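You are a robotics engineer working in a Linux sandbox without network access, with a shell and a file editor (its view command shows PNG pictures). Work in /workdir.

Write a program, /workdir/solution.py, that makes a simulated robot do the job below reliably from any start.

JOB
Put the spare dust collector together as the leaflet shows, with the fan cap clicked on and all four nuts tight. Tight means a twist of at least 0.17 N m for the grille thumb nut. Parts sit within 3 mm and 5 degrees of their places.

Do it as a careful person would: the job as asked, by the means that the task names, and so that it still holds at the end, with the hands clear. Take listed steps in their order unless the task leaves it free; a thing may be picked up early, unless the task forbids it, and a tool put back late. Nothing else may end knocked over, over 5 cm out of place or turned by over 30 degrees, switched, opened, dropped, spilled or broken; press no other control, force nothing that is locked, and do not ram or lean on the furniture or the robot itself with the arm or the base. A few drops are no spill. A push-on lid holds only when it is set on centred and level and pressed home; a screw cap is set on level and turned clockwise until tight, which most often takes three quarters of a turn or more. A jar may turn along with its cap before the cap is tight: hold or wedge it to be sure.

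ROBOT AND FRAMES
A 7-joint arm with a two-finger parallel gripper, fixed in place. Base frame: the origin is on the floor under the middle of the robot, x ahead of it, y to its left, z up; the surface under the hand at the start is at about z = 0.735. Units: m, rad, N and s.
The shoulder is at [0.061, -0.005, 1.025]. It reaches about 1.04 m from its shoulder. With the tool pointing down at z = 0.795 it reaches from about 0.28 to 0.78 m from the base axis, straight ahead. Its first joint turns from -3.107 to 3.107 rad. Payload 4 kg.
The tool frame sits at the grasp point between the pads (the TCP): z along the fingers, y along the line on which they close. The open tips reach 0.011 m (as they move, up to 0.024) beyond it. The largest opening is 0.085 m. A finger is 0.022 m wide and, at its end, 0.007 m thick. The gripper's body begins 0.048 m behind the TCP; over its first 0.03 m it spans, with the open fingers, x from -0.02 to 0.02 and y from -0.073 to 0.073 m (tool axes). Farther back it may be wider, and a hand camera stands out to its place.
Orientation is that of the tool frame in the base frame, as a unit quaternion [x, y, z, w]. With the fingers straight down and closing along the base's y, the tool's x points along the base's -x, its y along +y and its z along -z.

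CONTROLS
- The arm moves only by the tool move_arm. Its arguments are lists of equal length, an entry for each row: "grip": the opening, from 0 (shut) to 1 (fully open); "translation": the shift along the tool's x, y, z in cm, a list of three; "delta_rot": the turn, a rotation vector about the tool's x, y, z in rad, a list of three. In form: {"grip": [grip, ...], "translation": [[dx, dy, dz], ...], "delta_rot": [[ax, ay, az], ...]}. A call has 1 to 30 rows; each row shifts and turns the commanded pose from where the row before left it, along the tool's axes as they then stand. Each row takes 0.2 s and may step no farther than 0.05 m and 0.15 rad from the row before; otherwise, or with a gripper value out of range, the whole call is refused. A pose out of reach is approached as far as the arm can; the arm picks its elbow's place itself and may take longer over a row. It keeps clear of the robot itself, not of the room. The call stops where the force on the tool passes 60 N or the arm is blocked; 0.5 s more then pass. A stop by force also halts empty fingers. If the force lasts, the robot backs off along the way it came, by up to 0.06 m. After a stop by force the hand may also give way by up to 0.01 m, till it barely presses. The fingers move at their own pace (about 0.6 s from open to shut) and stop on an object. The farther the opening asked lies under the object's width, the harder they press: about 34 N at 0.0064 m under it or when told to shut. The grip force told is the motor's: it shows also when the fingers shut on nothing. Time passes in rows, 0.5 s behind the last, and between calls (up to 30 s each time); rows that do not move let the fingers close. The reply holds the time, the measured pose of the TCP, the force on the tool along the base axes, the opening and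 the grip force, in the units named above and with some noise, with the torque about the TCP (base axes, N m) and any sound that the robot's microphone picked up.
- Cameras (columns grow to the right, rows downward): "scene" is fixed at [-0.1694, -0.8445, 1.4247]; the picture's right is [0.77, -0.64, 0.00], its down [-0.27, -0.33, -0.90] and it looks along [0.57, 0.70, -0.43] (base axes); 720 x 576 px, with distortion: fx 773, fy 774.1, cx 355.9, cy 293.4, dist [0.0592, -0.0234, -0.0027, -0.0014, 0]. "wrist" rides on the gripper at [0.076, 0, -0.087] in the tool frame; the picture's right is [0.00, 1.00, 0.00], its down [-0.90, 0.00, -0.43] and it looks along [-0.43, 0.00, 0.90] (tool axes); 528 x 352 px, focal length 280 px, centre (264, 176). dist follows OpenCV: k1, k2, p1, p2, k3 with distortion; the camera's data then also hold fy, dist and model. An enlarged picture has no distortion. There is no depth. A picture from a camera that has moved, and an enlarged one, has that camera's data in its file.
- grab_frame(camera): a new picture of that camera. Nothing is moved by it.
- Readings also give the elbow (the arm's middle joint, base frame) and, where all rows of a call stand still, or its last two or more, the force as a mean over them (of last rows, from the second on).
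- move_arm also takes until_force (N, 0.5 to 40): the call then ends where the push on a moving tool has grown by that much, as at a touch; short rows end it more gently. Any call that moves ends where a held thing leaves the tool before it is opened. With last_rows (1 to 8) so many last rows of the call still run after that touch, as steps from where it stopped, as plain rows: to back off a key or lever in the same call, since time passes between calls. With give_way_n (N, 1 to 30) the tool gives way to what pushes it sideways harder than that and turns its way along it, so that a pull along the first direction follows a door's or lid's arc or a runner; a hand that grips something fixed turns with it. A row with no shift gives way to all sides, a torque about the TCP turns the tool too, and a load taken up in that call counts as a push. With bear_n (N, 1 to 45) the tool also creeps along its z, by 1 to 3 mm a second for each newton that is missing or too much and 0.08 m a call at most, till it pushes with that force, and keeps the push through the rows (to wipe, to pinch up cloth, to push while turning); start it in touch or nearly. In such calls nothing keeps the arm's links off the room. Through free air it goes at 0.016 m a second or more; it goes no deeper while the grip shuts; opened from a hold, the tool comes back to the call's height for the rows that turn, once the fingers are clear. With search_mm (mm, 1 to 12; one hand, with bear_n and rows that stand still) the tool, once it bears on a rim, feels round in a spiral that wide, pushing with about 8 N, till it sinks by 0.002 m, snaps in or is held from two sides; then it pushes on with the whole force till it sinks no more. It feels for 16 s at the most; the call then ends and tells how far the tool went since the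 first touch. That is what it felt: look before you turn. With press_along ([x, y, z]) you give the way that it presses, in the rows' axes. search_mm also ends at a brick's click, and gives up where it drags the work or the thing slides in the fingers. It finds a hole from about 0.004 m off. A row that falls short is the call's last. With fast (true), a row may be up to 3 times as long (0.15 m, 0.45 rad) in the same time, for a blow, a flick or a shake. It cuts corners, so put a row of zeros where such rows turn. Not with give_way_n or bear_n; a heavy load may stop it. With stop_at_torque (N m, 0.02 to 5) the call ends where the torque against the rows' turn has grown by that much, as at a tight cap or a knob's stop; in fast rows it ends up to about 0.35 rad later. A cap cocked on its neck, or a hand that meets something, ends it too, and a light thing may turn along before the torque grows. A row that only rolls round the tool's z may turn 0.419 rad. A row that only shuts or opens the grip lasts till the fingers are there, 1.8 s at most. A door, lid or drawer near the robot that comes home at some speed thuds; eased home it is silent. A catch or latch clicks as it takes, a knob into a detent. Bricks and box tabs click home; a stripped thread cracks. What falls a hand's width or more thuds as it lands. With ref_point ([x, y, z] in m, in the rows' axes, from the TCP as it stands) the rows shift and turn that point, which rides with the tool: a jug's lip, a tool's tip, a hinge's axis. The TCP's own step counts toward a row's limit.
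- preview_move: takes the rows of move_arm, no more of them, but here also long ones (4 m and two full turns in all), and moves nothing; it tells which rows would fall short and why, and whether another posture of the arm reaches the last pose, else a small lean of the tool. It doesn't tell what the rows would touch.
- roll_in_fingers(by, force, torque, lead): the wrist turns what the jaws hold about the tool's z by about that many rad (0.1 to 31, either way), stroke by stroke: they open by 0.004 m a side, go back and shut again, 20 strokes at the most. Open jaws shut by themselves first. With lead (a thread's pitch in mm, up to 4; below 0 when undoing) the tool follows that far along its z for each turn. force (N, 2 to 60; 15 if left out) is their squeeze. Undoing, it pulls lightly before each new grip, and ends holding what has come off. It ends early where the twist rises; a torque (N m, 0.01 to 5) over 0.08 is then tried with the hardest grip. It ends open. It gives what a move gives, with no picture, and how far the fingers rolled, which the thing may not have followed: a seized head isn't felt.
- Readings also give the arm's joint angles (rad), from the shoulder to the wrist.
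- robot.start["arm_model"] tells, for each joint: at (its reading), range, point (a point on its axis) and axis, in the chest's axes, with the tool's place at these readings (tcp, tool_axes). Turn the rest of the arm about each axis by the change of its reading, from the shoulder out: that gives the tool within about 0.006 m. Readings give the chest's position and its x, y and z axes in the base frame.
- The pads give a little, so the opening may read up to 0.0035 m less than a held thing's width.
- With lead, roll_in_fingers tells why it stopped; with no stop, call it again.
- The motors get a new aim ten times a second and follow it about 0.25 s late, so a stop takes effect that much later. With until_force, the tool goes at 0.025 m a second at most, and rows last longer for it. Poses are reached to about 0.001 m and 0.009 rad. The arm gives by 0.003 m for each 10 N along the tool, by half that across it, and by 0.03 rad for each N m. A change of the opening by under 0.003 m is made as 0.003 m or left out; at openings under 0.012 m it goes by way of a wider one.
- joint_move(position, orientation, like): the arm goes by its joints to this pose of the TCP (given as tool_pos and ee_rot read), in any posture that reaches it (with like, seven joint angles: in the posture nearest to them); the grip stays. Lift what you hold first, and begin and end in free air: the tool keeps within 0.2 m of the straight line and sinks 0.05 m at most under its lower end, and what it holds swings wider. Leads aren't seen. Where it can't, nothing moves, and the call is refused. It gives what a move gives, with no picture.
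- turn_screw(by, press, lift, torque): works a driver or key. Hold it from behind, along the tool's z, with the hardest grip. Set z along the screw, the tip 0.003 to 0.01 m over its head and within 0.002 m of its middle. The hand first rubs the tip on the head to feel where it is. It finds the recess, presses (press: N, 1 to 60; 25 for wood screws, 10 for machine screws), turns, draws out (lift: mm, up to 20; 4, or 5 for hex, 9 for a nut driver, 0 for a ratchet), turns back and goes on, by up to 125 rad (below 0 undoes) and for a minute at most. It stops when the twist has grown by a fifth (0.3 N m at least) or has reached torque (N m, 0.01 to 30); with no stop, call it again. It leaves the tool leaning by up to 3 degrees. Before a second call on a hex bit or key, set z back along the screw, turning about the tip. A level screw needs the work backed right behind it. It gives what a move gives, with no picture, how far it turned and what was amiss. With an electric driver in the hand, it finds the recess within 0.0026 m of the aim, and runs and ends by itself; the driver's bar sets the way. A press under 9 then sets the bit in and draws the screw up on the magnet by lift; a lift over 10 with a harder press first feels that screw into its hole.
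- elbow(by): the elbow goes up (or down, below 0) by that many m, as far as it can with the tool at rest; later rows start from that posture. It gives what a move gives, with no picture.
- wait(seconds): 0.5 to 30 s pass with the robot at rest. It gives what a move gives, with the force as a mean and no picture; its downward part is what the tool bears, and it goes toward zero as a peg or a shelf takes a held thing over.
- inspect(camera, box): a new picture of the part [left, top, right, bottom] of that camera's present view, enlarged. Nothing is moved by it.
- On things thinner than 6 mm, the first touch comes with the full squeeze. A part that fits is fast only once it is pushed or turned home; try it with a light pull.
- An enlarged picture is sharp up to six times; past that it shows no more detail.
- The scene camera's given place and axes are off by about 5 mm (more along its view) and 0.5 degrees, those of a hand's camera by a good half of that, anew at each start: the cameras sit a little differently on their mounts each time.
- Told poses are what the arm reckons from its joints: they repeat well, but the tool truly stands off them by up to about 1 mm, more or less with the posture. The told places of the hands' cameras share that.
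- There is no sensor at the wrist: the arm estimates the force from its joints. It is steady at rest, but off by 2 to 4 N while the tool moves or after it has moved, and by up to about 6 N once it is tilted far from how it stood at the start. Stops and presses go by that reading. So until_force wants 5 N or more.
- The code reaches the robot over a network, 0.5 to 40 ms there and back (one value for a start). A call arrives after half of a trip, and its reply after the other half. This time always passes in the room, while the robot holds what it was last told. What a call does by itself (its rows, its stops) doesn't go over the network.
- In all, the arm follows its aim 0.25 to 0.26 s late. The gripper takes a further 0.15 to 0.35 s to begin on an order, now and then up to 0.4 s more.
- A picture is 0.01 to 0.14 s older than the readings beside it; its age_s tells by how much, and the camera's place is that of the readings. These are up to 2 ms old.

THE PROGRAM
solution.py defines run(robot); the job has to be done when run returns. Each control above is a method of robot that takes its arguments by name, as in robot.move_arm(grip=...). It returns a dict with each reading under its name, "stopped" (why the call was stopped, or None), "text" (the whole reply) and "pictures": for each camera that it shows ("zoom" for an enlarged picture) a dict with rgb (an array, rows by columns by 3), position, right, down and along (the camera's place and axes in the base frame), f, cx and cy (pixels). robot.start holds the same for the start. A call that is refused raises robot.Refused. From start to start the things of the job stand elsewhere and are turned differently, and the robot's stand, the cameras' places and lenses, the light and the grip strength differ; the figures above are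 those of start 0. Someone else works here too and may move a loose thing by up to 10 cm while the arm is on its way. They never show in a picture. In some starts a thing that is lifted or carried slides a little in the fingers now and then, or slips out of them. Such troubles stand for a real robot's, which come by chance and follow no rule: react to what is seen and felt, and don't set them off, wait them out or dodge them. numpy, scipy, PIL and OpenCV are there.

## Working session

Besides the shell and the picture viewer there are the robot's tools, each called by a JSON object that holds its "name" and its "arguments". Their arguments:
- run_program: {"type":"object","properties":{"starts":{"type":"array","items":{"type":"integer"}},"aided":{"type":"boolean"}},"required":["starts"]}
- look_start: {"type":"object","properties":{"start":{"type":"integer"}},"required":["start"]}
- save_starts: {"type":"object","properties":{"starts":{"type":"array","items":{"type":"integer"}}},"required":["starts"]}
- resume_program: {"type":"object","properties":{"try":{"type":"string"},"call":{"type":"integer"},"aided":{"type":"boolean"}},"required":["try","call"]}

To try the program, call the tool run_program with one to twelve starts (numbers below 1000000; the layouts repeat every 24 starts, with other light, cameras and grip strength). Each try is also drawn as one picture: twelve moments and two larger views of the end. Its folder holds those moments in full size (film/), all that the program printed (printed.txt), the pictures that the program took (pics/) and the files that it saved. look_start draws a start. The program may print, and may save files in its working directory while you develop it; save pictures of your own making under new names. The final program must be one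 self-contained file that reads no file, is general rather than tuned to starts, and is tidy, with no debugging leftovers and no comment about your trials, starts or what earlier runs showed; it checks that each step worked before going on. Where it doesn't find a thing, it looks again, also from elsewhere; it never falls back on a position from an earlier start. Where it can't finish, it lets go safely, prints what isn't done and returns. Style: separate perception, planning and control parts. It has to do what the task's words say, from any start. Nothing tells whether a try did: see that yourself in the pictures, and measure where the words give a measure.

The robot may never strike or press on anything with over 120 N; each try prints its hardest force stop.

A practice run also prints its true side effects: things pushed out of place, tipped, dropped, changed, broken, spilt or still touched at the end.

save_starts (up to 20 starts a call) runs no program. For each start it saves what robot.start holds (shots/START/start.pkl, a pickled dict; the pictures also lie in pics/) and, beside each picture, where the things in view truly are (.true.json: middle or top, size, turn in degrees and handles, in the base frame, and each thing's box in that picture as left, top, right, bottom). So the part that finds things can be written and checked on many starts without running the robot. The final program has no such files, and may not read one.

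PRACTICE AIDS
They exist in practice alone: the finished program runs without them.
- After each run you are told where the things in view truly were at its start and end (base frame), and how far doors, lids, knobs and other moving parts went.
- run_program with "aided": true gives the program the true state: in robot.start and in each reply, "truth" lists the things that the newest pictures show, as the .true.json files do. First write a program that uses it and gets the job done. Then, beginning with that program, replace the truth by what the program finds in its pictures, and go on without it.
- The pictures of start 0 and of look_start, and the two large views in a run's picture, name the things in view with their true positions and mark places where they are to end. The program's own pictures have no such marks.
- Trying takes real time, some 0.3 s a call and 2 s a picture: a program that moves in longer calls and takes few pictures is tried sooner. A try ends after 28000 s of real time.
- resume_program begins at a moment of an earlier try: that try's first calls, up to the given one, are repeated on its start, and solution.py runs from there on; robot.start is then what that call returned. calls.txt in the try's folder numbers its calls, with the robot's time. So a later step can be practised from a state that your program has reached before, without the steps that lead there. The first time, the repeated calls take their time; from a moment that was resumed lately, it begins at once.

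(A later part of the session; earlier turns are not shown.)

```bash
cd /workdir; cat src/p_job.py
```

```text
# =============================================================================
# The job
# =============================================================================

TRIES = 8


class Failure(Exception):
    """The job cannot be taken any further."""


class Seat:
    """Where the leaflet puts a part: at a point of its base part (sizes in mm).

    Counted from there, the part is brought to the height `rise`, first meets the assembly at
    `entry` and is let go at `short`.
    """

    def __init__(self, kind, base, at, rise, entry, short=0.0):
        self.kind, self.base, self.at = kind, base, Pose(np.array(at) * MM)
        self.rise, self.entry, self.short = rise * MM, entry * MM, short * MM
        self.part, self.tried, self.done = None, False, False


def leaflet():
    return [Seat(MOTOR, HOUSING, (0, 0, 11.5), 30, 6),
            Seat(FAN, MOTOR, (0, 0, 20), 40, 23),
            Seat(CAP, MOTOR, (0, 0, 37), 25, 6, 2),
            *[Seat(SLEEVE, HOUSING, (x, y, 11.5), 100, 87.5, 15.5) for x, y in STUDS],
            Seat(FRAME, HOUSING, (0, 0, 61.5), 50, 37.5),
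            *[Seat(FILTER, FRAME, (x, 0, 5), 45, 5) for x in (-36, 36)],
            Seat(GRILLE, FRAME, (0, 0, 23), 27, 14.5),
            *[Seat(NUT, GRILLE, (x, y, 3), 24, 11.5, 6.3) for x, y in STUDS],
            Seat(REST, GRILLE, (0, 62, 3), 25, 10.7)]


class Job:
    """Takes the leaflet's steps in their order and tries a step anew after a setback."""

    def __init__(self, robot):
        self.scene = Scene()
        self.arm = Arm(robot, self.scene)
        self.reach, self.start = self.arm.reach, self.arm.pose.p
        self.observer = Observer(self.arm, self.scene)
        self.hand = Hand(self.arm, self.scene, self.observer)
        self.seats = leaflet()
        self.part, self.astray = None, False

    def do(self):
        self.arm.unwind()
        self.attempt(self.find_housing)
        self.attempt(self.find_parts)
        self.attempt(self.bring_housing_near)
        for seat in self.seats:
            self.attempt(self.install, seat)

    def attempt(self, step, *arguments):
        for left in reversed(range(TRIES)):
            try:
                self.recover()
                step(*arguments)
                self.part, self.astray = None, False
                return
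            except Setback as setback:
                if not left:
                    raise Failure(str(setback)) from setback

    def recover(self):
        """After a setback, free the hand and find the assembly and the part that it was working on."""
        part = self.part
        if part is None:
            return
        self.hand.put_back()
        self.hand.rise(max(0.0, TRAVEL_HEIGHT + 30 * MM - self.arm.pose.p[2]))
        if self.astray:
            self.arm.set_opening(50 * MM)
            self.observer.seek_assembly()
            self.astray = False
        if not part.fitted and part in self.scene.parts:
            self.find_again(part)
        self.part = None

    def find_again(self, part):
        """Forget how a loose part lies and look for it anew; it may have dropped into a seat."""
        self.scene.parts.remove(part)
        self.arm.set_opening(50 * MM)
        guesses = [self.seated(seat, part.pose) for seat in self.seats
                   if seat.kind is part.kind and not seat.part and self.scene.of_kind(seat.base, True)]
        guesses = [pose for pose in guesses if norm((pose.p - part.middle)[:2]) < 30 * MM]
        if not self.observer.trace(part.kind, part.middle, guesses):
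            self.observer.survey([part.kind], part.middle)

    def fitted(self, kind):
        return self.scene.of_kind(kind, True)[0]

    def place_of(self, seat):
        return self.fitted(seat.base).pose @ seat.at

    def find_housing(self):
        self.scene.parts = []
        if not self.observer.survey([HOUSING], self.reach.point(0.15, 0.57, TABLE)):
            raise Failure("the housing was not found")
        housing = self.scene.parts[0]
        self.observer.study(housing)
        housing.fitted = True
        self.observer.find_stand(housing)

    def find_parts(self):
        self.scene.ground = Ground()
        self.observer.survey(KINDS)
        self.scene.ground.known = [self.start, *(part.middle for part in self.scene.parts)]

    def bring_housing_near(self):
        """Slide the housing toward the base if a nut could not be turned where it stands."""
        housing = self.fitted(HOUSING)
        if studs_in_reach(self.reach, housing.pose):
            return
        self.part, self.astray = housing, True
        places = nearer_places(self.scene, self.reach, housing)[:3]
        moves = level_moves(HOUSING, rough=True)
        transfers = (plan_transfer(self.scene, self.reach, housing, moves, [place], 0.0) for place in places)
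        transfer = next(filter(None, transfers), None)
        if transfer is None:
            raise Failure("the housing cannot be brought within reach")
        self.hand.take(housing, transfer.grasp)
        self.arm.follow([self.hand.tool_for(transfer.place)], 4 * MM, 0.03, until_force=20)
        self.hand.sync(self.arm.pose)
        housing.pose = Pose.flat(*housing.pose.p[:2], TABLE, housing.pose.yaw)
        self.hand.let_go()
        self.observer.seek_assembly()
        if not studs_in_reach(self.reach, housing.pose):
            raise Setback("the housing is still too far off")

    def choose(self, seat):
        """The loose part to take for a seat and how, after righting it or bringing it nearer if need be."""
        kind, moves = seat.kind, level_moves(seat.kind)
        for _ in range(8):
            if not self.scene.of_kind(kind, False) and not self.observer.survey([kind], self.start):
                raise Failure(f"no {kind.name} was found")
            parts = self.scene.of_kind(kind, False)
            fallen = [part for part in parts if part.fallen]
            if fallen and self.fetch(fallen):
                continue
            places, rise = kind.alike(self.place_of(seat).raised(seat.short), 12), seat.rise - seat.short
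            plans = [(part, plan_transfer(self.scene, self.reach, part, moves, places, rise))
                     for part in parts if not part.fallen]
            plans = [plan for plan in plans if plan[1] is not None]
            if plans:
                return min(plans, key=lambda plan: plan[1].cost)
            if not self.fetch(parts):
                break
        raise Failure(f"the {kind.name} cannot be taken")

    def fetch(self, parts):
        """Set one of the parts on a free spot, as upright as can be. Returns whether one was in reach."""
        for part in parts:
            if not free_spots(self.scene, self.reach, part):
                self.observer.map_ground(survey_points(self.scene, self.reach, (0.42, 0.6), 1.0, 0.22))
            places = [Pose.flat(*spot, k * math.pi / 6)
                      for spot in free_spots(self.scene, self.reach, part) for k in range(12)]
            moves = righting_moves(part) if part.fallen else level_moves(part.kind, rough=True)
            transfer = plan_transfer(self.scene, self.reach, part, moves, places, 60 * MM)
            if transfer is not None:
                break
        else:
            return False
        self.part, fallen = part, part.fallen
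        self.hand.take(part, transfer.grasp)
        self.hand.lift()
        self.hand.carry(transfer.place.raised(30 * MM))
        self.hand.check_held()
        self.hand.move(transfer.place.raised(15 * MM))
        self.hand.lower(transfer.place, [0.0, 4 * MM])
        self.hand.let_go(2 * part.kind.radius if part.fallen else 0.0)
        if fallen:
            self.find_again(part)
        else:
            part.pose = Pose.flat(*part.pose.p[:2], TABLE + 2 * MM, part.pose.yaw)
        self.part = None
        return True

    def measure_seat(self, seat):
        """Measure the assembly from over a seat, looking past a wide part on both sides."""
        base, part = self.fitted(seat.base), self.hand.held
        if part is None or part.kind.radius < 80 * MM:
            return self.observer.follow_assembly(base)
        seen, middle = False, part.pose
        for side in (-1, 1):
            self.hand.move(middle.shifted(side * 55 * MM * self.arm.aim.R[:, 1] * (1, 1, 0)))
            seen |= self.observer.follow_assembly(base, not seen)
        return seen

    def install(self, seat):
        """One step of the leaflet, taken up where an earlier try left off."""
        there = [part for part in self.scene.of_kind(seat.kind, False) if self.lies_in(seat, part.pose)]
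        self.check_fitted(seat, seat.part or (there[0] if there else self.fit(seat)))
        if seat.kind is CAP:
            self.click(seat)
        elif seat.kind is NUT:
            self.screw(seat)
        seat.done = True

    def fit(self, seat):
        """Take a loose part and set it into its seat. Returns the part."""
        part, transfer = self.choose(seat)
        self.part, doubted = part, seat.tried
        turned = self.place_of(seat).raised(seat.short).inverse() @ transfer.place

        def place(height):
            return self.place_of(seat).raised(height) @ turned

        self.hand.take(part, transfer.grasp)
        self.hand.lift()
        clear = max(seat.rise, TABLE + 111 * MM - place(0).p[2])
        self.hand.carry(place(clear))
        self.hand.check_held()
        self.astray = seat.tried = True
        if not self.measure_seat(seat) and not doubted:
            raise Setback(f"the seat of the {seat.kind.name} does not show")
        self.hand.move(place(clear))
        if clear > seat.rise + 5 * MM:
            self.hand.move(place(seat.rise))
            self.measure_seat(seat)
        self.insert(seat, place)
        self.hand.let_go()
        return part

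    def insert(self, seat, place):
        """Lower the held part into its seat; where it catches, feel for the way in or look again."""
        for _ in range(3):
            self.hand.move(place(seat.entry + 7 * MM))
            left = self.hand.lower(place(seat.short), [seat.entry - seat.short, 0.0])
            if left > 1.7 * MM and self.hand.holds():
                left = self.hand.lower(place(seat.short), [left])
            if left > 1.7 * MM and self.hand.holds():
                left = self.hand.feel_for(place(seat.short))
            if left < 2.5 * MM and self.hand.holds():
                return
            self.hand.move(self.hand.held.pose.raised(seat.rise - seat.short - left))
            self.hand.check_held()
            self.measure_seat(seat)
            self.hand.move(place(seat.rise))
        raise Setback(f"the {seat.kind.name} does not go into its seat")

    def seated(self, seat, pose):
        """The pose of a part in the seat, as it is before any pressing or screwing, nearest to this one."""
        place = self.place_of(seat).raised(seat.short if seat.kind in (CAP, NUT) else 0.0)
        if seat.kind in (FAN, CAP, SLEEVE, NUT):
            return place @ Pose(R=yawed(pose.yaw - place.yaw))
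        return seat.kind.nearest_like(place, pose.yaw)

    def lies_in(self, seat, pose):
        change = change_between(seat.kind, self.seated(seat, pose), pose)
        lowest = -4 * MM - (seat.short if seat.kind is NUT else 0.0)
        return norm(change[:2]) < 2.5 * MM and lowest < change[2] < 2.5 * MM and norm(change[3:]) < 0.05

    def check_fitted(self, seat, part):
        """Look whether the part that was let go lies in its seat."""
        self.part, self.astray = part, True
        part.fitted, seat.part = False, None
        for again in (False, True):
            if again and self.observer.look_at(part.middle, 0.18 + part.kind.radius):
                self.measure_seat(seat)
            part.pose = self.seated(seat, part.pose)
            part.covariance = spread((0.7, 0.7, 2.5), (0.7, 0.7, 2))
            found, view = self.observer.sight(part, part.covariance)
            if found.support > 0.5 and self.lies_in(seat, found.pose):
                part.covariance = spread(0.5, 0.4)
                part.fuse(found, view)
                # Later seats count from the part's axes, so these have to be the housing's.
                part.pose = part.kind.nearest_like(part.pose, self.place_of(seat).yaw)
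                part.fitted, seat.part = True, part
                return
        raise Setback(f"the {seat.kind.name} does not lie in its seat")

    def click(self, seat):
        """Press the cap home, unless it has clicked as it was set on."""
        if not self.arm.snapped:
            self.hand.press(seat.part.pose((0, 0, CAP.height)))
        if not self.arm.snapped:
            raise Setback("the fan cap did not click")
        seat.part.pose = self.place_of(seat)

    def screw(self, seat):
        """Run a nut down its stud and tighten it."""
        nut = seat.part
        for strokes in (8, 2, 3, 7):
            self.hand.straddle(self.place_of(seat).p)
            if not self.measure_seat(seat):
                raise Setback("the grille does not show")
            self.hand.run_down(self.place_of(seat).p, strokes)
            self.measure_seat(seat)
            nut.pose = self.place_of(seat).raised(2 * MM)
            found, _ = self.observer.sight(nut, spread((0.4, 0.4, 3), (0.4, 0.4, 10)))
            down = found.support > 0.5 and found.pose.p[2] - self.place_of(seat).p[2] < 1.5 * MM
            tight = down and self.hand.tighten(self.place_of(seat).p)
            self.hand.rise(25 * MM)
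            if tight:
                nut.pose = self.place_of(seat)
                return
        raise Setback("a nut does not get tight")

    def withdraw(self):
        """Put down whatever is held and take the hand clear of the work."""
        try:
            self.hand.put_back()
            self.arm.set_opening(max(self.arm.opening, 36 * MM))
            bearing = np.clip(self.reach.bearing(self.arm.pose.p), -0.3, 0.5)
            self.arm.travel(self.reach.upright(self.reach.point(bearing, 0.45, TABLE + 0.25), 0.0))
        except Setback as setback:
            print(f"The hand could not be cleared: {setback}.")


def run(robot):
    job = Job(robot)
    try:
        job.do()
    except Exception as failure:  # whatever ends the job, the hand still has to let go safely
        print(f"Stopped: {failure}.")
    job.withdraw()
    left = [seat.kind.name for seat in job.seats if not seat.done]
    print(f"Not done: {', '.join(left)}." if left else "The dust collector is assembled.")
```

```bash
cd /workdir; cat src/l_observer.py
```

```text
# Camera distance, spin, and the arcs' radii, span and spacing, for a first and a closer search.
SURVEYS = ((0.42, 1.57, (0.53, 0.80), 0.85, 0.17), (0.32, -1.57, (0.40, 0.62, 0.84), 1.15, 0.15))


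class Observer:
    """Brings the hand camera to things and keeps the scene's estimates up to date."""

    def __init__(self, arm, scene):
        self.arm, self.reach, self.scene = arm, arm.reach, scene

    def match(self, part, view, search):
        others = [(other.kind, other.pose) for other in self.scene.near(part.middle, 0.13, [part])]
        return match(part.kind, view, part.pose, search, others)

    def sight(self, part, search, margin=8 * MM):
        """Take a picture of a part from where the camera is and lay its model on it."""
        view = self.arm.picture(part.pose(part.kind.skin), margin)
        return self.match(part, view, search), view

    def look_at(self, point, distance, spins=None, look=-UP):
        if spins is None:
            spin = self.reach.lean_and_spin(self.arm.aim)[1]
            spins = sorted((0.0, -1.3, 1.3, -2.3, 2.3), key=lambda other: abs(other - spin))
        tool = viewpoint(self.scene, self.reach, point, distance, spins, look)
        if tool is not None:
            self.arm.travel(tool)
        return tool is not None

    def others(self, point, distance):
        return [(part.kind, part.pose) for part in self.scene.near(point, distance)]

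    def examine(self, part):
        """Look closely, from three sides, at what may be a part. Returns the merit and the part."""
        kind, others, views = part.kind, self.others(part.middle, 0.12), []
        way = 0.4 * yawed(self.reach.bearing(part.middle))[:, 1]
        if kind.hollows and abs(part.pose.R[2, 2]) < 0.5:
            way = 0.8 * part.pose.R[:, 2] * (1, 1, 0)
        for side in (0, 1, -1):
            if self.look_at(part.middle, 0.2 + kind.radius, look=unit(side * way - UP)):
                views.append(self.arm.picture(part.pose(kind.skin), 12 * MM))
                if side == 0:
                    merit, part = agreed(kind, part.pose, spread((3, 3, 4), (4, 4, 4)), views, others)
                    if merit < 0.4 or not has_tones(kind, part.pose, views[0], others):
                        return 0.0, part
        return likeliest(kind, part.pose, views, others) if views else (0.0, part)

    def adopt(self, parts):
        """Add the one of these that a close look shows best to the scene. Returns whether one is real."""
        best, least = None, 0.58
        for part in parts:
            merit, part = self.examine(part)
            if merit > least:
                best, least = part, merit
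            if merit > 0.8:
                break
        if best is not None:
            self.scene.parts.append(best)
        return best is not None

    def trace(self, kind, point, guesses):
        """Look for a part near a point, first at the guessed poses. Returns whether it is found."""
        high = any(part.fitted for part in self.scene.near(point, 0.05))
        point = np.r_[point[:2], TABLE + (40 if high else 10) * MM]
        across = yawed(self.reach.bearing(point))[:, 1]
        views = [self.arm.picture([point], 85 * MM + kind.radius) for slant in (0.0, 0.3, -0.3)
                 if self.look_at(point, 0.3 + kind.radius, look=unit(slant * across - UP))]
        parts = [Part(kind, pose, spread(3, 4)) for pose in guesses]
        return self.adopt(parts + (suspects(kind, views, self.others(point, 0.17)) if views else []))

    def search(self, kinds, points, distance, spins, thorough):
        """Look at the points for missing parts of these kinds. Returns whether all are found.

        A thorough search looks at all points and for upright parts; another ends at its find.
        """
        def wanted():
            return [kind for kind in self.scene.missing() if kind in kinds]

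        seen = []
        for point in points:
            if wanted() and self.look_at(point, distance, spins):
                view = self.arm.picture()
                self.scene.ground.add(view)
                seen += [one for kind in wanted() for tilt in kind.tilts[:1 if thorough else None]
                         if tilt != FLIPPED for one in sightings(kind, view, tilt)
                         if self.scene.ground.spans(one.middle, 0.15)]
                while not thorough and (chosen := self.scene.pick_out(seen)):
                    seen.remove(chosen[0])
                    self.adopt(chosen[:1])
        self.scene.parts += self.scene.pick_out(seen)
        return not wanted()

    def survey(self, kinds, near=None):
        """Search the whole table, or outward from a point, and then more closely."""
        for distance, spin, *arcs in SURVEYS:
            points = [point for point in survey_points(self.scene, self.reach, *arcs)
                      if self.scene.ground.spans(point, 0.12)]
            if near is not None:
                points = [np.r_[near[:2], TABLE], *sorted(points, key=lambda point: norm(point - near))]
            if self.search(kinds, points, distance, (spin, -spin), thorough=near is None):
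                return True
        return False

    def map_ground(self, points):
        for point in points:
            if self.look_at(point, 0.42, (1.57, -1.57)):
                self.scene.ground.add(self.arm.picture())

    def find_stand(self, housing):
        """Measure the leaflet's stand, which leans behind the housing, from pairs of views."""
        for offset in (0.0, 0.3, -0.3):
            views = []
            for side in (-0.05, 0.05):
                bearing = self.reach.bearing(housing.middle) + offset + side
                point = self.reach.point(bearing, self.reach.radius(housing.middle) + 0.25, TABLE + 0.13)
                if self.look_at(point, 0.44, (0.0,), unit(0.62 * yawed(bearing)[:, 0] - UP)):
                    views.append(self.arm.picture([point], 0.22))
            if len(views) == 2:
                self.scene.stand = leaflet_stand(stereo_points(*views))
                if self.scene.stand is not None:
                    return

    def study(self, housing):
        """Go round the housing to calibrate the camera and to tell the wall with the switch."""
        seen, signs = [], np.zeros(4)
        for slant in (0.55, 0.8):
            outward = [housing.pose.yaw + (k - 1) * math.pi / 2 for k in range(4)]
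            sides = [wrap(angle - self.reach.bearing(housing.middle)) for angle in outward]
            spin = self.reach.lean_and_spin(self.arm.aim)[1]
            for k in np.argsort(np.array(sides) * -math.copysign(1, spin)):
                look = -math.sin(slant) * yawed(outward[k])[:, 0] - math.cos(slant) * UP
                if self.look_at(housing.middle, 0.33, [np.clip(sides[k], -2.3, 2.3)], look):
                    found, view = self.sight(housing, spread(5, 1.5), 15 * MM)
                    found = match(HOUSING, view, found.pose, spread(2, 1))
                    if found.support > 0.6:
                        seen.append((view, found))
                        signs += [wall_sign(wall, view) for wall in HOUSING.alike(found.pose)]
            if len(seen) >= 3 and (signs.max() > 0 or (signs < 0).sum() == 3):
                self.arm.mount, pose = calibrate(housing.pose, seen)
                housing.pose = HOUSING.alike(pose)[signs.argmax()]
                return
        raise Setback("the housing does not show well enough")

    def move_assembly(self, base, before):
        """Move all that is fitted along with one of its parts."""
        motion = base.pose @ before.inverse()
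        for part in self.scene.parts:
            if part.fitted and part is not base:
                part.carry(motion)

    def follow_assembly(self, base, anew=True):
        """Measure a fitted part, and so the whole assembly. Returns whether it showed."""
        if anew:
            base.covariance = spread((3, 3, 0.5), (0.15, 0.15, 2))
        before = base.pose
        found, view = self.sight(base, spread((3, 3, 1.5), (0.5, 0.5, 2)), 5 * MM)
        if found.support < 0.55 or found.share < 0.015:
            return False
        base.fuse(found, view)
        self.move_assembly(base, before)
        return True

    def seek_assembly(self):
        """Find the assembly by its topmost wide part after it has been moved."""
        top = [part for kind in (HOUSING, FRAME, GRILLE) for part in self.scene.of_kind(kind, True)][-1]
        before = top.pose
        for spin in (1.3, -1.3, 0.0):
            if not self.look_at(top.middle, 0.4, [spin]):
                continue
            view = self.arm.picture(top.pose(top.kind.skin), 0.1)
            inside = [(part.kind, before.inverse() @ part.pose) for part in self.scene.parts
                      if part.fitted and part is not top]
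            guesses = [Pose(pose.p, yawed(before.yaw + wrap(pose.yaw - before.yaw, math.pi / 2)))
                       for _, pose in proposals(top.kind, view, before.p[2], 3)]
            found = max((match(top.kind, view, guess, spread((2, 2, 1), (0.3, 0.3, 3)),
                               [(kind, guess @ pose) for kind, pose in inside])
                         for guess in [before, *guesses]), key=lambda found: found.support)
            if found.support > 0.6 and found.share > 0.2:
                top.pose = Pose.flat(*found.pose.p[:2], before.p[2], found.pose.yaw)
                self.move_assembly(top, before)
                return
        raise Setback("the housing is not to be seen")
```

```bash
cd /workdir; cat src/h_plan.py
```

```text
TRAVEL_HEIGHT = TABLE + 130 * MM
HOVER_HEIGHT = TABLE + 65 * MM
BODY_SKIN = np.vstack([block.skin(12 * MM) for block in HAND_BODY])


class Scene:
    """What is known of the parts, the table and the leaflet's stand."""

    def __init__(self):
        self.parts = []
        self.stand = None
        self.ground = Ground()

    def of_kind(self, kind, fitted):
        return [part for part in self.parts if part.kind is kind and part.fitted == fitted]

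    def missing(self, extra=()):
        known = [part.kind for part in (*self.parts, *extra)]
        return [kind for kind in KINDS if known.count(kind) < kind.count]

    def pick_out(self, seen):
        """The best of the sightings that fill gaps in the scene and leave room for each other."""
        chosen = []
        for one in sorted(seen, key=lambda one: (KINDS.index(one.kind), -one.merit)):
            drawn = self.stand is not None and self.stand.hides(one.middle[None], one.eye, 0.0)[0]
            if (one.kind in self.missing(chosen) and not drawn
                    and not any(one.clashes(part) for part in self.parts + chosen)):
                chosen.append(one)
        return chosen

    def stand_distance(self, points):
        return math.inf if self.stand is None else self.stand.distance(points).min()

    def near(self, point, distance, skip=()):
        return [part for part in self.parts if part not in skip
                and norm((part.middle - point)[:2]) < distance + part.kind.radius]

    def near_hand(self, tool, skip=()):
        back = -0.08 * tool.R[:, 2]
        return self.near(tool.p + back, 0.15 + norm(back[:2]), skip)

    def clearance(self, tool, opening, parts):
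        """Room between the hand and the parts; the hand's body counts as 6 mm larger."""
        fingers, local = finger_blocks(opening), tool.inverse()
        tips = tool(np.vstack([block.skin(6 * MM) for block in fingers[:4]]))
        body = tool(BODY_SKIN)
        room = min(body[:, 2].min() - TABLE - 12 * MM, self.stand_distance(tips) - 3 * MM,
                   self.stand_distance(body) - 6 * MM)
        for part in parts:
            skin = (local @ part.pose)(part.kind.skin)
            room = min(room, *(block.distance(skin).min() for block in fingers),
                       *(block.distance(skin).min() - 6 * MM for block in HAND_BODY))
            if norm((part.middle - tool.p)[:2]) < part.kind.radius + 50 * MM:
                room = min(room, part.kind.distance(part.pose.inverse()(tips)).min())
        return room


class Grip:
    """A place where a kind of part can be pinched as it lies (sizes in mm, directions in degrees).

    `floor` is the lowest height for the fingertips, `across` lists the closing directions
    and `skews` the angles by which the pads may meet the faces when the part is far off.
    """

    def __init__(self, width, floor, across=range(0, 180, 15), at=(0, 0), squeeze=2.3, cost=0.0,
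                 skews=(), tilt=UPRIGHT):
        self.width, self.floor, self.squeeze = width * MM, floor * MM, squeeze * MM
        self.across, self.skews = np.radians(across), np.radians(skews)
        self.at, self.cost, self.tilt = np.array(at) * MM, cost, tilt


# The first grip of each kind leaves the fingers room at the part's seat.
GRIPS = {
    MOTOR: [Grip(39.9, 9.5, (0, 90)),
            Grip(39.9, 11, (0,), (0, 11), tilt=ON_EDGE), Grip(39.9, 13, (0,), (0, 8), tilt=ON_SHAFT)],
    FAN: [Grip(25.8, 9.5), Grip(25.8, 14.7, tilt=FLIPPED)],
    CAP: [Grip(18.9, 2.2), Grip(18.9, 2.2, tilt=FLIPPED), Grip(18.9, 4, (0,), tilt=ON_EDGE)],
    SLEEVE: [Grip(15.9, 36), Grip(15.9, 2.5, (0,), (0, -14), tilt=ON_EDGE)],
    FRAME: [Grip(4.1, 11, (0,), squeeze=8),
            *[Grip(4.1, 11, (0,), (0, y), 8, 0.5, (4, 8)) for y in (-20, 20)],
            *[Grip(3.1, 7, (0,), (x, y), 8, 1.2, (4, 8)) for x in (-78.4, 78.4) for y in (-35, 0, 35)],
            *[Grip(3.1, 7, (90,), (x, y), 8, 1.2, (4, 8)) for x in (-35, 0, 35) for y in (-78.4, 78.4)]],
    FILTER: [Grip(39.9, 6.5, (0,)), Grip(39.9, 2.5, (0,), cost=0.1, skews=(5, 10, 15)),
             Grip(16.7, 24, (0,), skews=(8, 15), tilt=ON_SIDE), Grip(39.9, 76, (0,), tilt=ON_EDGE),
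             *[Grip(39.9, 4, (0,), (0, y), skews=(8, 15), tilt=FLIPPED) for y in (-28, 0, 28)]],
    GRILLE: [Grip(13.7, 4.5, squeeze=8)],
    NUT: [Grip(24.2, 3.5, range(15, 180, 30), squeeze=2.7), Grip(24.6, 6, (0,), squeeze=3, tilt=ON_EDGE)],
    REST: [Grip(30, 5, (90,)), Grip(30, 2.5, (90,), squeeze=4, cost=0.1, skews=(5, 10, 15, 20)),
           Grip(24, 12, (90,), skews=(10, 20), tilt=ON_EDGE), Grip(30, 62, (90,), tilt=ON_SIDE),
           *[Grip(30, 5, (90,), (x, 0), skews=(10, 20), tilt=FLIPPED) for x in (-22, 0, 22)]],
    HOUSING: [Grip(3.5, 42, (0,), (x, 0), 8) for x in (-78.2, 78.2)]
    + [Grip(3.5, 42, (90,), (0, y), 8) for y in (-78.2, 78.2)]}
PITCHES = np.radians([0, 2, 4, 6, 9, 12, 15, 18, 21, 25, 29, 33, 37, 41, 45, 50, 55, 60])


def footprints(tool, opening):
    """Points all over the two fingertips."""
    return tool(np.array([(x * MM, side * (opening / 2 + y * MM), tip_reach(opening))
                          for side in (-1, 1) for x in range(-12, 13, 2) for y in range(0, 10, 2)]))


class Grasp:
    """A tool pose in a part's frame that pinches it at a grip.

    `square` is that pose once the pads have squared the part up, and `pinch` a point between them.
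    With `aside` the part lies that far off the middle of the pads' width.
    """

    def __init__(self, kind, grip, direction, pitch, skew=0.0, aside=0.0):
        self.grip, self.pitch, self.skew = grip, pitch, skew
        self.opening = grip.width + 13 * MM + 30 * MM * math.tan(abs(skew))
        upright = yawed(direction - math.pi / 2) @ TOOL_DOWN
        rotation = upright @ turn([0, pitch, 0])
        tip = tip_reach(grip.width)
        back = -math.copysign(PAD_HALF_WIDTH, pitch)
        offset = aside + back * max(0, 1 - abs(pitch) / math.radians(45))
        corner = np.r_[grip.at, grip.floor] + upright[:, 0] * offset
        tool = square = Pose(corner - rotation @ (back, 0, tip), rotation)
        if skew:
            tool = square.turned(skew * rotation[:, 0], square((0, 0, tip - 8 * MM)))
            tool = tool.raised(grip.floor - min(footprints(tool, width)[:, 2].min()
                                                for width in (grip.width, self.opening)))
        local = kind.lying(grip.tilt).inverse()
        self.tool, self.square = local @ tool, local @ square
        self.pinch = local(np.r_[grip.at, grip.floor + 4 * MM])
        self.cost = grip.cost + (1.5 if pitch > 0 else 3.0) * abs(pitch) + 8 * abs(skew) + 40 * abs(aside)


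def hovering(tool, opening):
    """The tool pose raised until its fingertips clear the loose parts."""
    lowest = tool(np.array([(x, 0, tip_reach(opening)) for x in (-PAD_HALF_WIDTH, PAD_HALF_WIDTH)]))
    return tool.raised(max(HOVER_HEIGHT - lowest[:, 2].min(), 25 * MM))


class Transfer:
    """A grasp of a part and the place to which it is to bring it."""

    def __init__(self, grasp, place, cost):
        self.grasp, self.place, self.cost = grasp, place, cost


def grasps(kind, rough):
    """All grasps of an upright part; rough ones use any grip and lean far."""
    pitches = PITCHES if rough else PITCHES[PITCHES < math.radians(26)]
    return [Grasp(kind, grip, direction, pitch, skew, aside)
            for grip in GRIPS[kind][:None if rough else 1] if grip.tilt == UPRIGHT
            for direction in np.r_[grip.across, grip.across + math.pi]
            for pitch in np.r_[pitches, -pitches[1:]]
            for skew in ([0.0, *grip.skews, *-grip.skews] if rough else [0.0])
            for aside in ([0.0, -5.5 * MM, 5.5 * MM] if kind in (CAP, NUT) and pitch == 0 else [0.0])]


def level_moves(kind, rough=False):
    """Ways to move an upright part: a cost, a grasp and the part's pose over its new place."""
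    return [(grasp.cost, grasp, Pose()) for grasp in grasps(kind, rough)]


def let_go_at(kind, grasp, lean):
    """The pose of a held part over the table when the tool leans so far to bring it toward upright."""
    along = grasp.square.R[:, 2]
    axis = unit(np.cross(along, -UP) + 1e-6 * grasp.square.R[:, 1])
    pose = Pose(R=turn_between(turn(lean * axis) @ along, -UP))
    tips = footprints(pose @ grasp.square, grasp.grip.width + 8 * MM)
    lowest = min(pose(kind.skin)[:, 2].min(), tips[:, 2].min() - 2 * MM)
    return pose.shifted(-np.r_[pose(kind.middle)[:2], lowest])


def dropping_cost(kind, pose):
    """How doubtful it is that a part let go in a pose drops upright, or else stays on its side."""
    tipping = math.atan2((kind.skin[:, :2] @ -unit(pose.R[2, :2])).max(), kind.height / 2)
    fall = pose(kind.skin)[:, 2].min()
    if pose.tilt < tipping + 0.02:
        return 3 * max(0.0, pose.tilt - 0.6 * tipping) + 0.5 * pose.tilt + 80 * fall
    return 3 + 3 * abs(pose.tilt - math.pi / 2) + 160 * fall


def righting_moves(part):
    """Ways to take a fallen part and let it go so that it drops upright, or else lies handier."""
    kind, moves = part.kind, []
    grips = [grip for grip in GRIPS[kind] if (part.pose @ kind.lying(grip.tilt).inverse()).tilt < 0.9]
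    for grip, pitch in itertools.product(grips, np.radians([0, 15, 30, 40, 48, 55, 62, -15, -28, -38])):
        for direction, skew in itertools.product(np.r_[grip.across, grip.across + math.pi],
                                                 [0.0, *grip.skews, *-grip.skews]):
            grasp = Grasp(kind, grip, direction, pitch, skew)
            off = math.acos(np.clip(-grasp.square.R[2, 2], -1, 1))
            on_side = float(np.clip(off - math.pi / 2, 0.0, 1.36))
            for lean in {min(off, limit) for limit in (0, 0.6, 0.72, 0.85, 1, 1.12, 1.25, 1.36, on_side)}:
                pose = let_go_at(kind, grasp, lean)
                if not (lean and kind is SLEEVE and pose.tilt > 0.1):
                    cost = dropping_cost(kind, pose) + 0.5 * (pitch ** 2 + lean ** 2) + 8 * abs(skew)
                    moves.append((cost, grasp, pose))
    return moves


def taking_cost(scene, part, grasp):
    """How near the hand comes to other things, and to rims, as it takes a part."""
    tool = part.pose @ grasp.tool
    others = scene.near_hand(tool, [part])
    room = scene.clearance(tool, grasp.opening, others)
    if room < 2 * MM or scene.clearance(tool, grasp.opening, [part]) < 0.5 * MM:
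        return math.inf
    room = min(room, scene.clearance(tool.raised(30 * MM), grasp.opening, others))
    if footprints(tool, grasp.grip.width)[:, 2].min() < TABLE + MM:
        return math.inf
    tips = footprints(tool, grasp.opening)
    weight = 2.0 if tips[:, 2].min() < TABLE + 12 * MM else 0.1
    rough = scene.ground.roughness(np.vstack([tips, footprints(tool, grasp.grip.width + 5 * MM)]))
    return math.inf if room < 2 * MM else max(0.0, 1 - room / (12 * MM)) + weight * rough


def leaving_cost(reach, tool, place):
    """The arm's strain at a place; a part that stays fallen is best laid where the hand can lean along it."""
    across = yawed(reach.bearing(tool.p))[:, 1]
    return reach.strain(tool) + 0.4 * abs(tool.R[:, 1] @ across) * (place.tilt > 1.0)


def plan_transfer(scene, reach, part, moves, places, rise):
    """The best move that brings a part to one of the places, coming down by `rise` at the end."""
    best, taking = Transfer(None, None, math.inf), {}
    for cost, grasp, attitude in sorted(moves, key=lambda move: move[0]):
        if cost + 0.05 >= best.cost:
            break
        tool = part.pose @ grasp.tool
        if (taking.get(grasp) == math.inf or not reach.allows(tool)
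                or not reach.allows(hovering(tool, grasp.opening))):
            continue
        ends = [(place @ attitude @ grasp.square, place @ attitude) for place in places]
        ends = [(leaving_cost(reach, end, place), end, place) for end, place in ends
                if reach.allows(end) and reach.allows(end.raised(rise))]
        if ends and grasp not in taking:
            taking[grasp] = reach.strain(tool) + taking_cost(scene, part, grasp)
        for leaving, end, place in sorted(ends, key=lambda end: end[0])[:8]:
            total = cost + taking[grasp] + leaving
            if total >= best.cost:
                break
            if scene.clearance(end, grasp.grip.width + 6 * MM, scene.near_hand(end, [part])) > 0.8 * MM:
                best = Transfer(grasp, place, total)
    return None if best.grasp is None else best


def free_spots(scene, reach, part):
    """A few smooth, empty places on the table, within easy reach, for a part."""
    margin, handy = (25 * MM, 0.54) if part.fallen else (8 * MM, 0.48)
    size = part.kind.radius + margin
    disc = np.array([(x, y, 0) for x in np.arange(-size, size, 3 * MM) for y in np.arange(-size, size, 3 * MM)
                     if math.hypot(x, y) < size])
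    spots, chosen = [], []
    for bearing, radius in itertools.product(np.arange(-1.2, 1.25, 0.05), np.arange(0.32, 0.63, 0.02)):
        spot = reach.point(bearing, radius, TABLE)
        room = min(norm((other.middle - spot)[:2]) - other.kind.radius - size
                   for other in scene.parts if other is not part)
        if room > 15 * MM and scene.ground.spans(spot):
            rough = scene.ground.roughness(spot + disc)
            if rough < 0.02:
                spots.append((30 * rough + 0.3 * norm(spot - part.middle) + 2 * abs(radius - handy)
                              - 3 * min(room, 0.1), spot))
    for _, spot in sorted(spots, key=lambda spot: spot[0]):
        if len(chosen) < 3 and all(norm(spot - other) > 50 * MM for other in chosen):
            chosen.append(spot)
    return chosen


def screwing_pose(reach, stud, spin, rise=0.0):
    """The upright tool pose that holds a nut down on the grille at a stud."""
    return reach.upright(np.r_[stud[:2], TABLE + 91 * MM + tip_reach(24 * MM) + rise], spin)


def studs_in_reach(reach, housing):
    return all(reach.allows(screwing_pose(reach, housing((x * MM, y * MM, 0)), 0.0, 20 * MM))
               for x, y in STUDS)


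def nearer_places(scene, reach, housing):
    """Places to which the housing can be slid so that all its nuts can be turned, best first."""
    outline = np.pad(Block.outline(np.full(2, 84 * MM), 16 * MM, 4 * MM)[0], ((0, 0), (0, 1)))
    others = scene.near(housing.middle, 0.2, [housing])
    inward, places = reach.bearing(housing.middle) + math.pi, []
    for angle, twist in itertools.product(np.arange(-0.8, 0.9, 0.2), (0.0, -0.12, 0.12, -0.24, 0.24)):
        for way in np.arange(5, 130, 3) * MM:
            place = housing.pose.shifted(way * yawed(inward + angle)[:, 0]).turned(twist * UP)
            if studs_in_reach(reach, place.shifted(-3 * MM * yawed(inward)[:, 0])):
                swept = np.vstack([housing.pose.toward(place, share)(outline) for share in (0.3, 0.65, 1)])
                blocked = sum((other.kind.distance(other.pose.inverse()(swept + 10 * MM * UP)) < 0).any()
                              for other in others)
                cost = way + 0.03 * abs(twist) + blocked + 0.2 * scene.ground.roughness(swept)
                places.append((cost, place))
                break
    return [place for _, place in sorted(places, key=lambda place: place[0])]


def viewpoint(scene, reach, point, distance, spins, look):
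    """A tool pose whose camera sees a point along `look`, leaning as far as it has to."""
    ray = CAMERA.R @ unit([0.0, -0.23, 1.0])
    options = itertools.product(np.arange(-0.48, 1.3, 0.06), range(len(spins)))
    for lean, rank in sorted(options, key=lambda option: abs(option[0]) + 0.1 * option[1]):
        upright = reach.upright(point, spins[rank]).R
        rotation = turn_between(upright @ ray, turn(reach.outward_lean(point, lean)) @ look) @ upright
        tool = Pose(point - rotation @ (distance * ray + CAMERA.p), rotation)
        if reach.allows(tool) and scene.clearance(tool, OPENING, scene.near(tool.p, 0.1)) > 15 * MM:
            return tool
    return None


def survey_points(scene, reach, radii, span, spacing):
    """Points on arcs round the base, to and fro on both sides of the housing."""
    middle = reach.bearing(scene.parts[0].middle) if scene.parts else 0.0
    return [reach.point(middle + side * (-1) ** k, radius, TABLE) for k, radius in enumerate(radii)
            for side in np.linspace(-span, span, 1 + round(2 * span * radius / spacing))]


def route(scene, reach, start, end, height, load=None):
    """Poses that rise to the height, swing round the base clear of the stand and come down again.

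    A part that is carried as the `load` is kept level, and is lifted over tall things.
    """
    level = load is not None

    def chart(tool):
        lean, spin = reach.lean_and_spin(tool)
        bearing = reach.bearing(tool.p)
        lean = yawed(-bearing - level * spin) @ lean
        return np.array([bearing, reach.radius(tool.p), tool.p[2], spin, lean[0], lean[1]])

    def pose(stage):
        bearing, radius, z, spin, *lean = stage
        point = reach.point(bearing, radius, z)
        lean = yawed(bearing + level * spin) @ np.r_[lean, 0.0]
        return reach.drawn_in(Pose(point, reach.orientation(point, lean, spin)))

    def between(a, b):
        change = b - a
        way = norm([change[0] * max(a[1], b[1]), change[1], change[2]])
        swing = abs(change[0] + change[3]) + norm(change[4:]) + abs(change[0]) * norm(a[4:])
        count = math.ceil(max(way / ((25 if level else 40) * MM), swing / 0.14) - 1e-6)
        return [a + change * (k + 1) / count for k in range(count)]

    def lack(points):
        """How much too low the points pass over tall things."""
        over = [points[np.hypot(*(points - part.middle)[:, :2].T) < part.kind.radius + 25 * MM, 2]
                for part in scene.parts if part is not load
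                and part.pose(part.kind.skin)[:, 2].max() > HOVER_HEIGHT - 7 * MM]
        return TRAVEL_HEIGHT - np.concatenate([[TRAVEL_HEIGHT], *over]).min()

    outline = np.vstack([BODY_SKIN[::3], footprints(Pose(), OPENING)[::6]])
    if level:
        outline = np.vstack([outline, (start.inverse() @ load.pose)(load.kind.skin[::3])])
    first, last = (chart(tool.raised(max(0.0, height - tool.p[2]))) for tool in (start, end))
    room = min(15 * MM, *(scene.stand_distance(pose(corner)(outline)) - MM for corner in (first, last)))
    for radius in (math.inf, 0.7, 0.6, 0.5):
        inner = [np.r_[corner[0], min(corner[1], radius), corner[2:]] for corner in (first, last)]
        swing = np.array([first, *between(first, inner[0]), *between(*inner), *between(inner[1], last)])
        if all(scene.stand_distance(pose(stage)(outline)) > room for stage in swing):
            break
    if level:
        index = np.arange(len(swing))
        lacks = np.array([lack(pose(stage)(outline)) for stage in swing])
        swing[:, 2] += (lacks - 25 * MM * np.maximum(np.abs(index[:, None] - index) - 1, 0)).max(1)
    stages = [*between(chart(start), swing[0]), *swing[1:], *between(swing[-1], chart(end))]
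    return [pose(stage) for stage in stages[:-1]] + [end]
```

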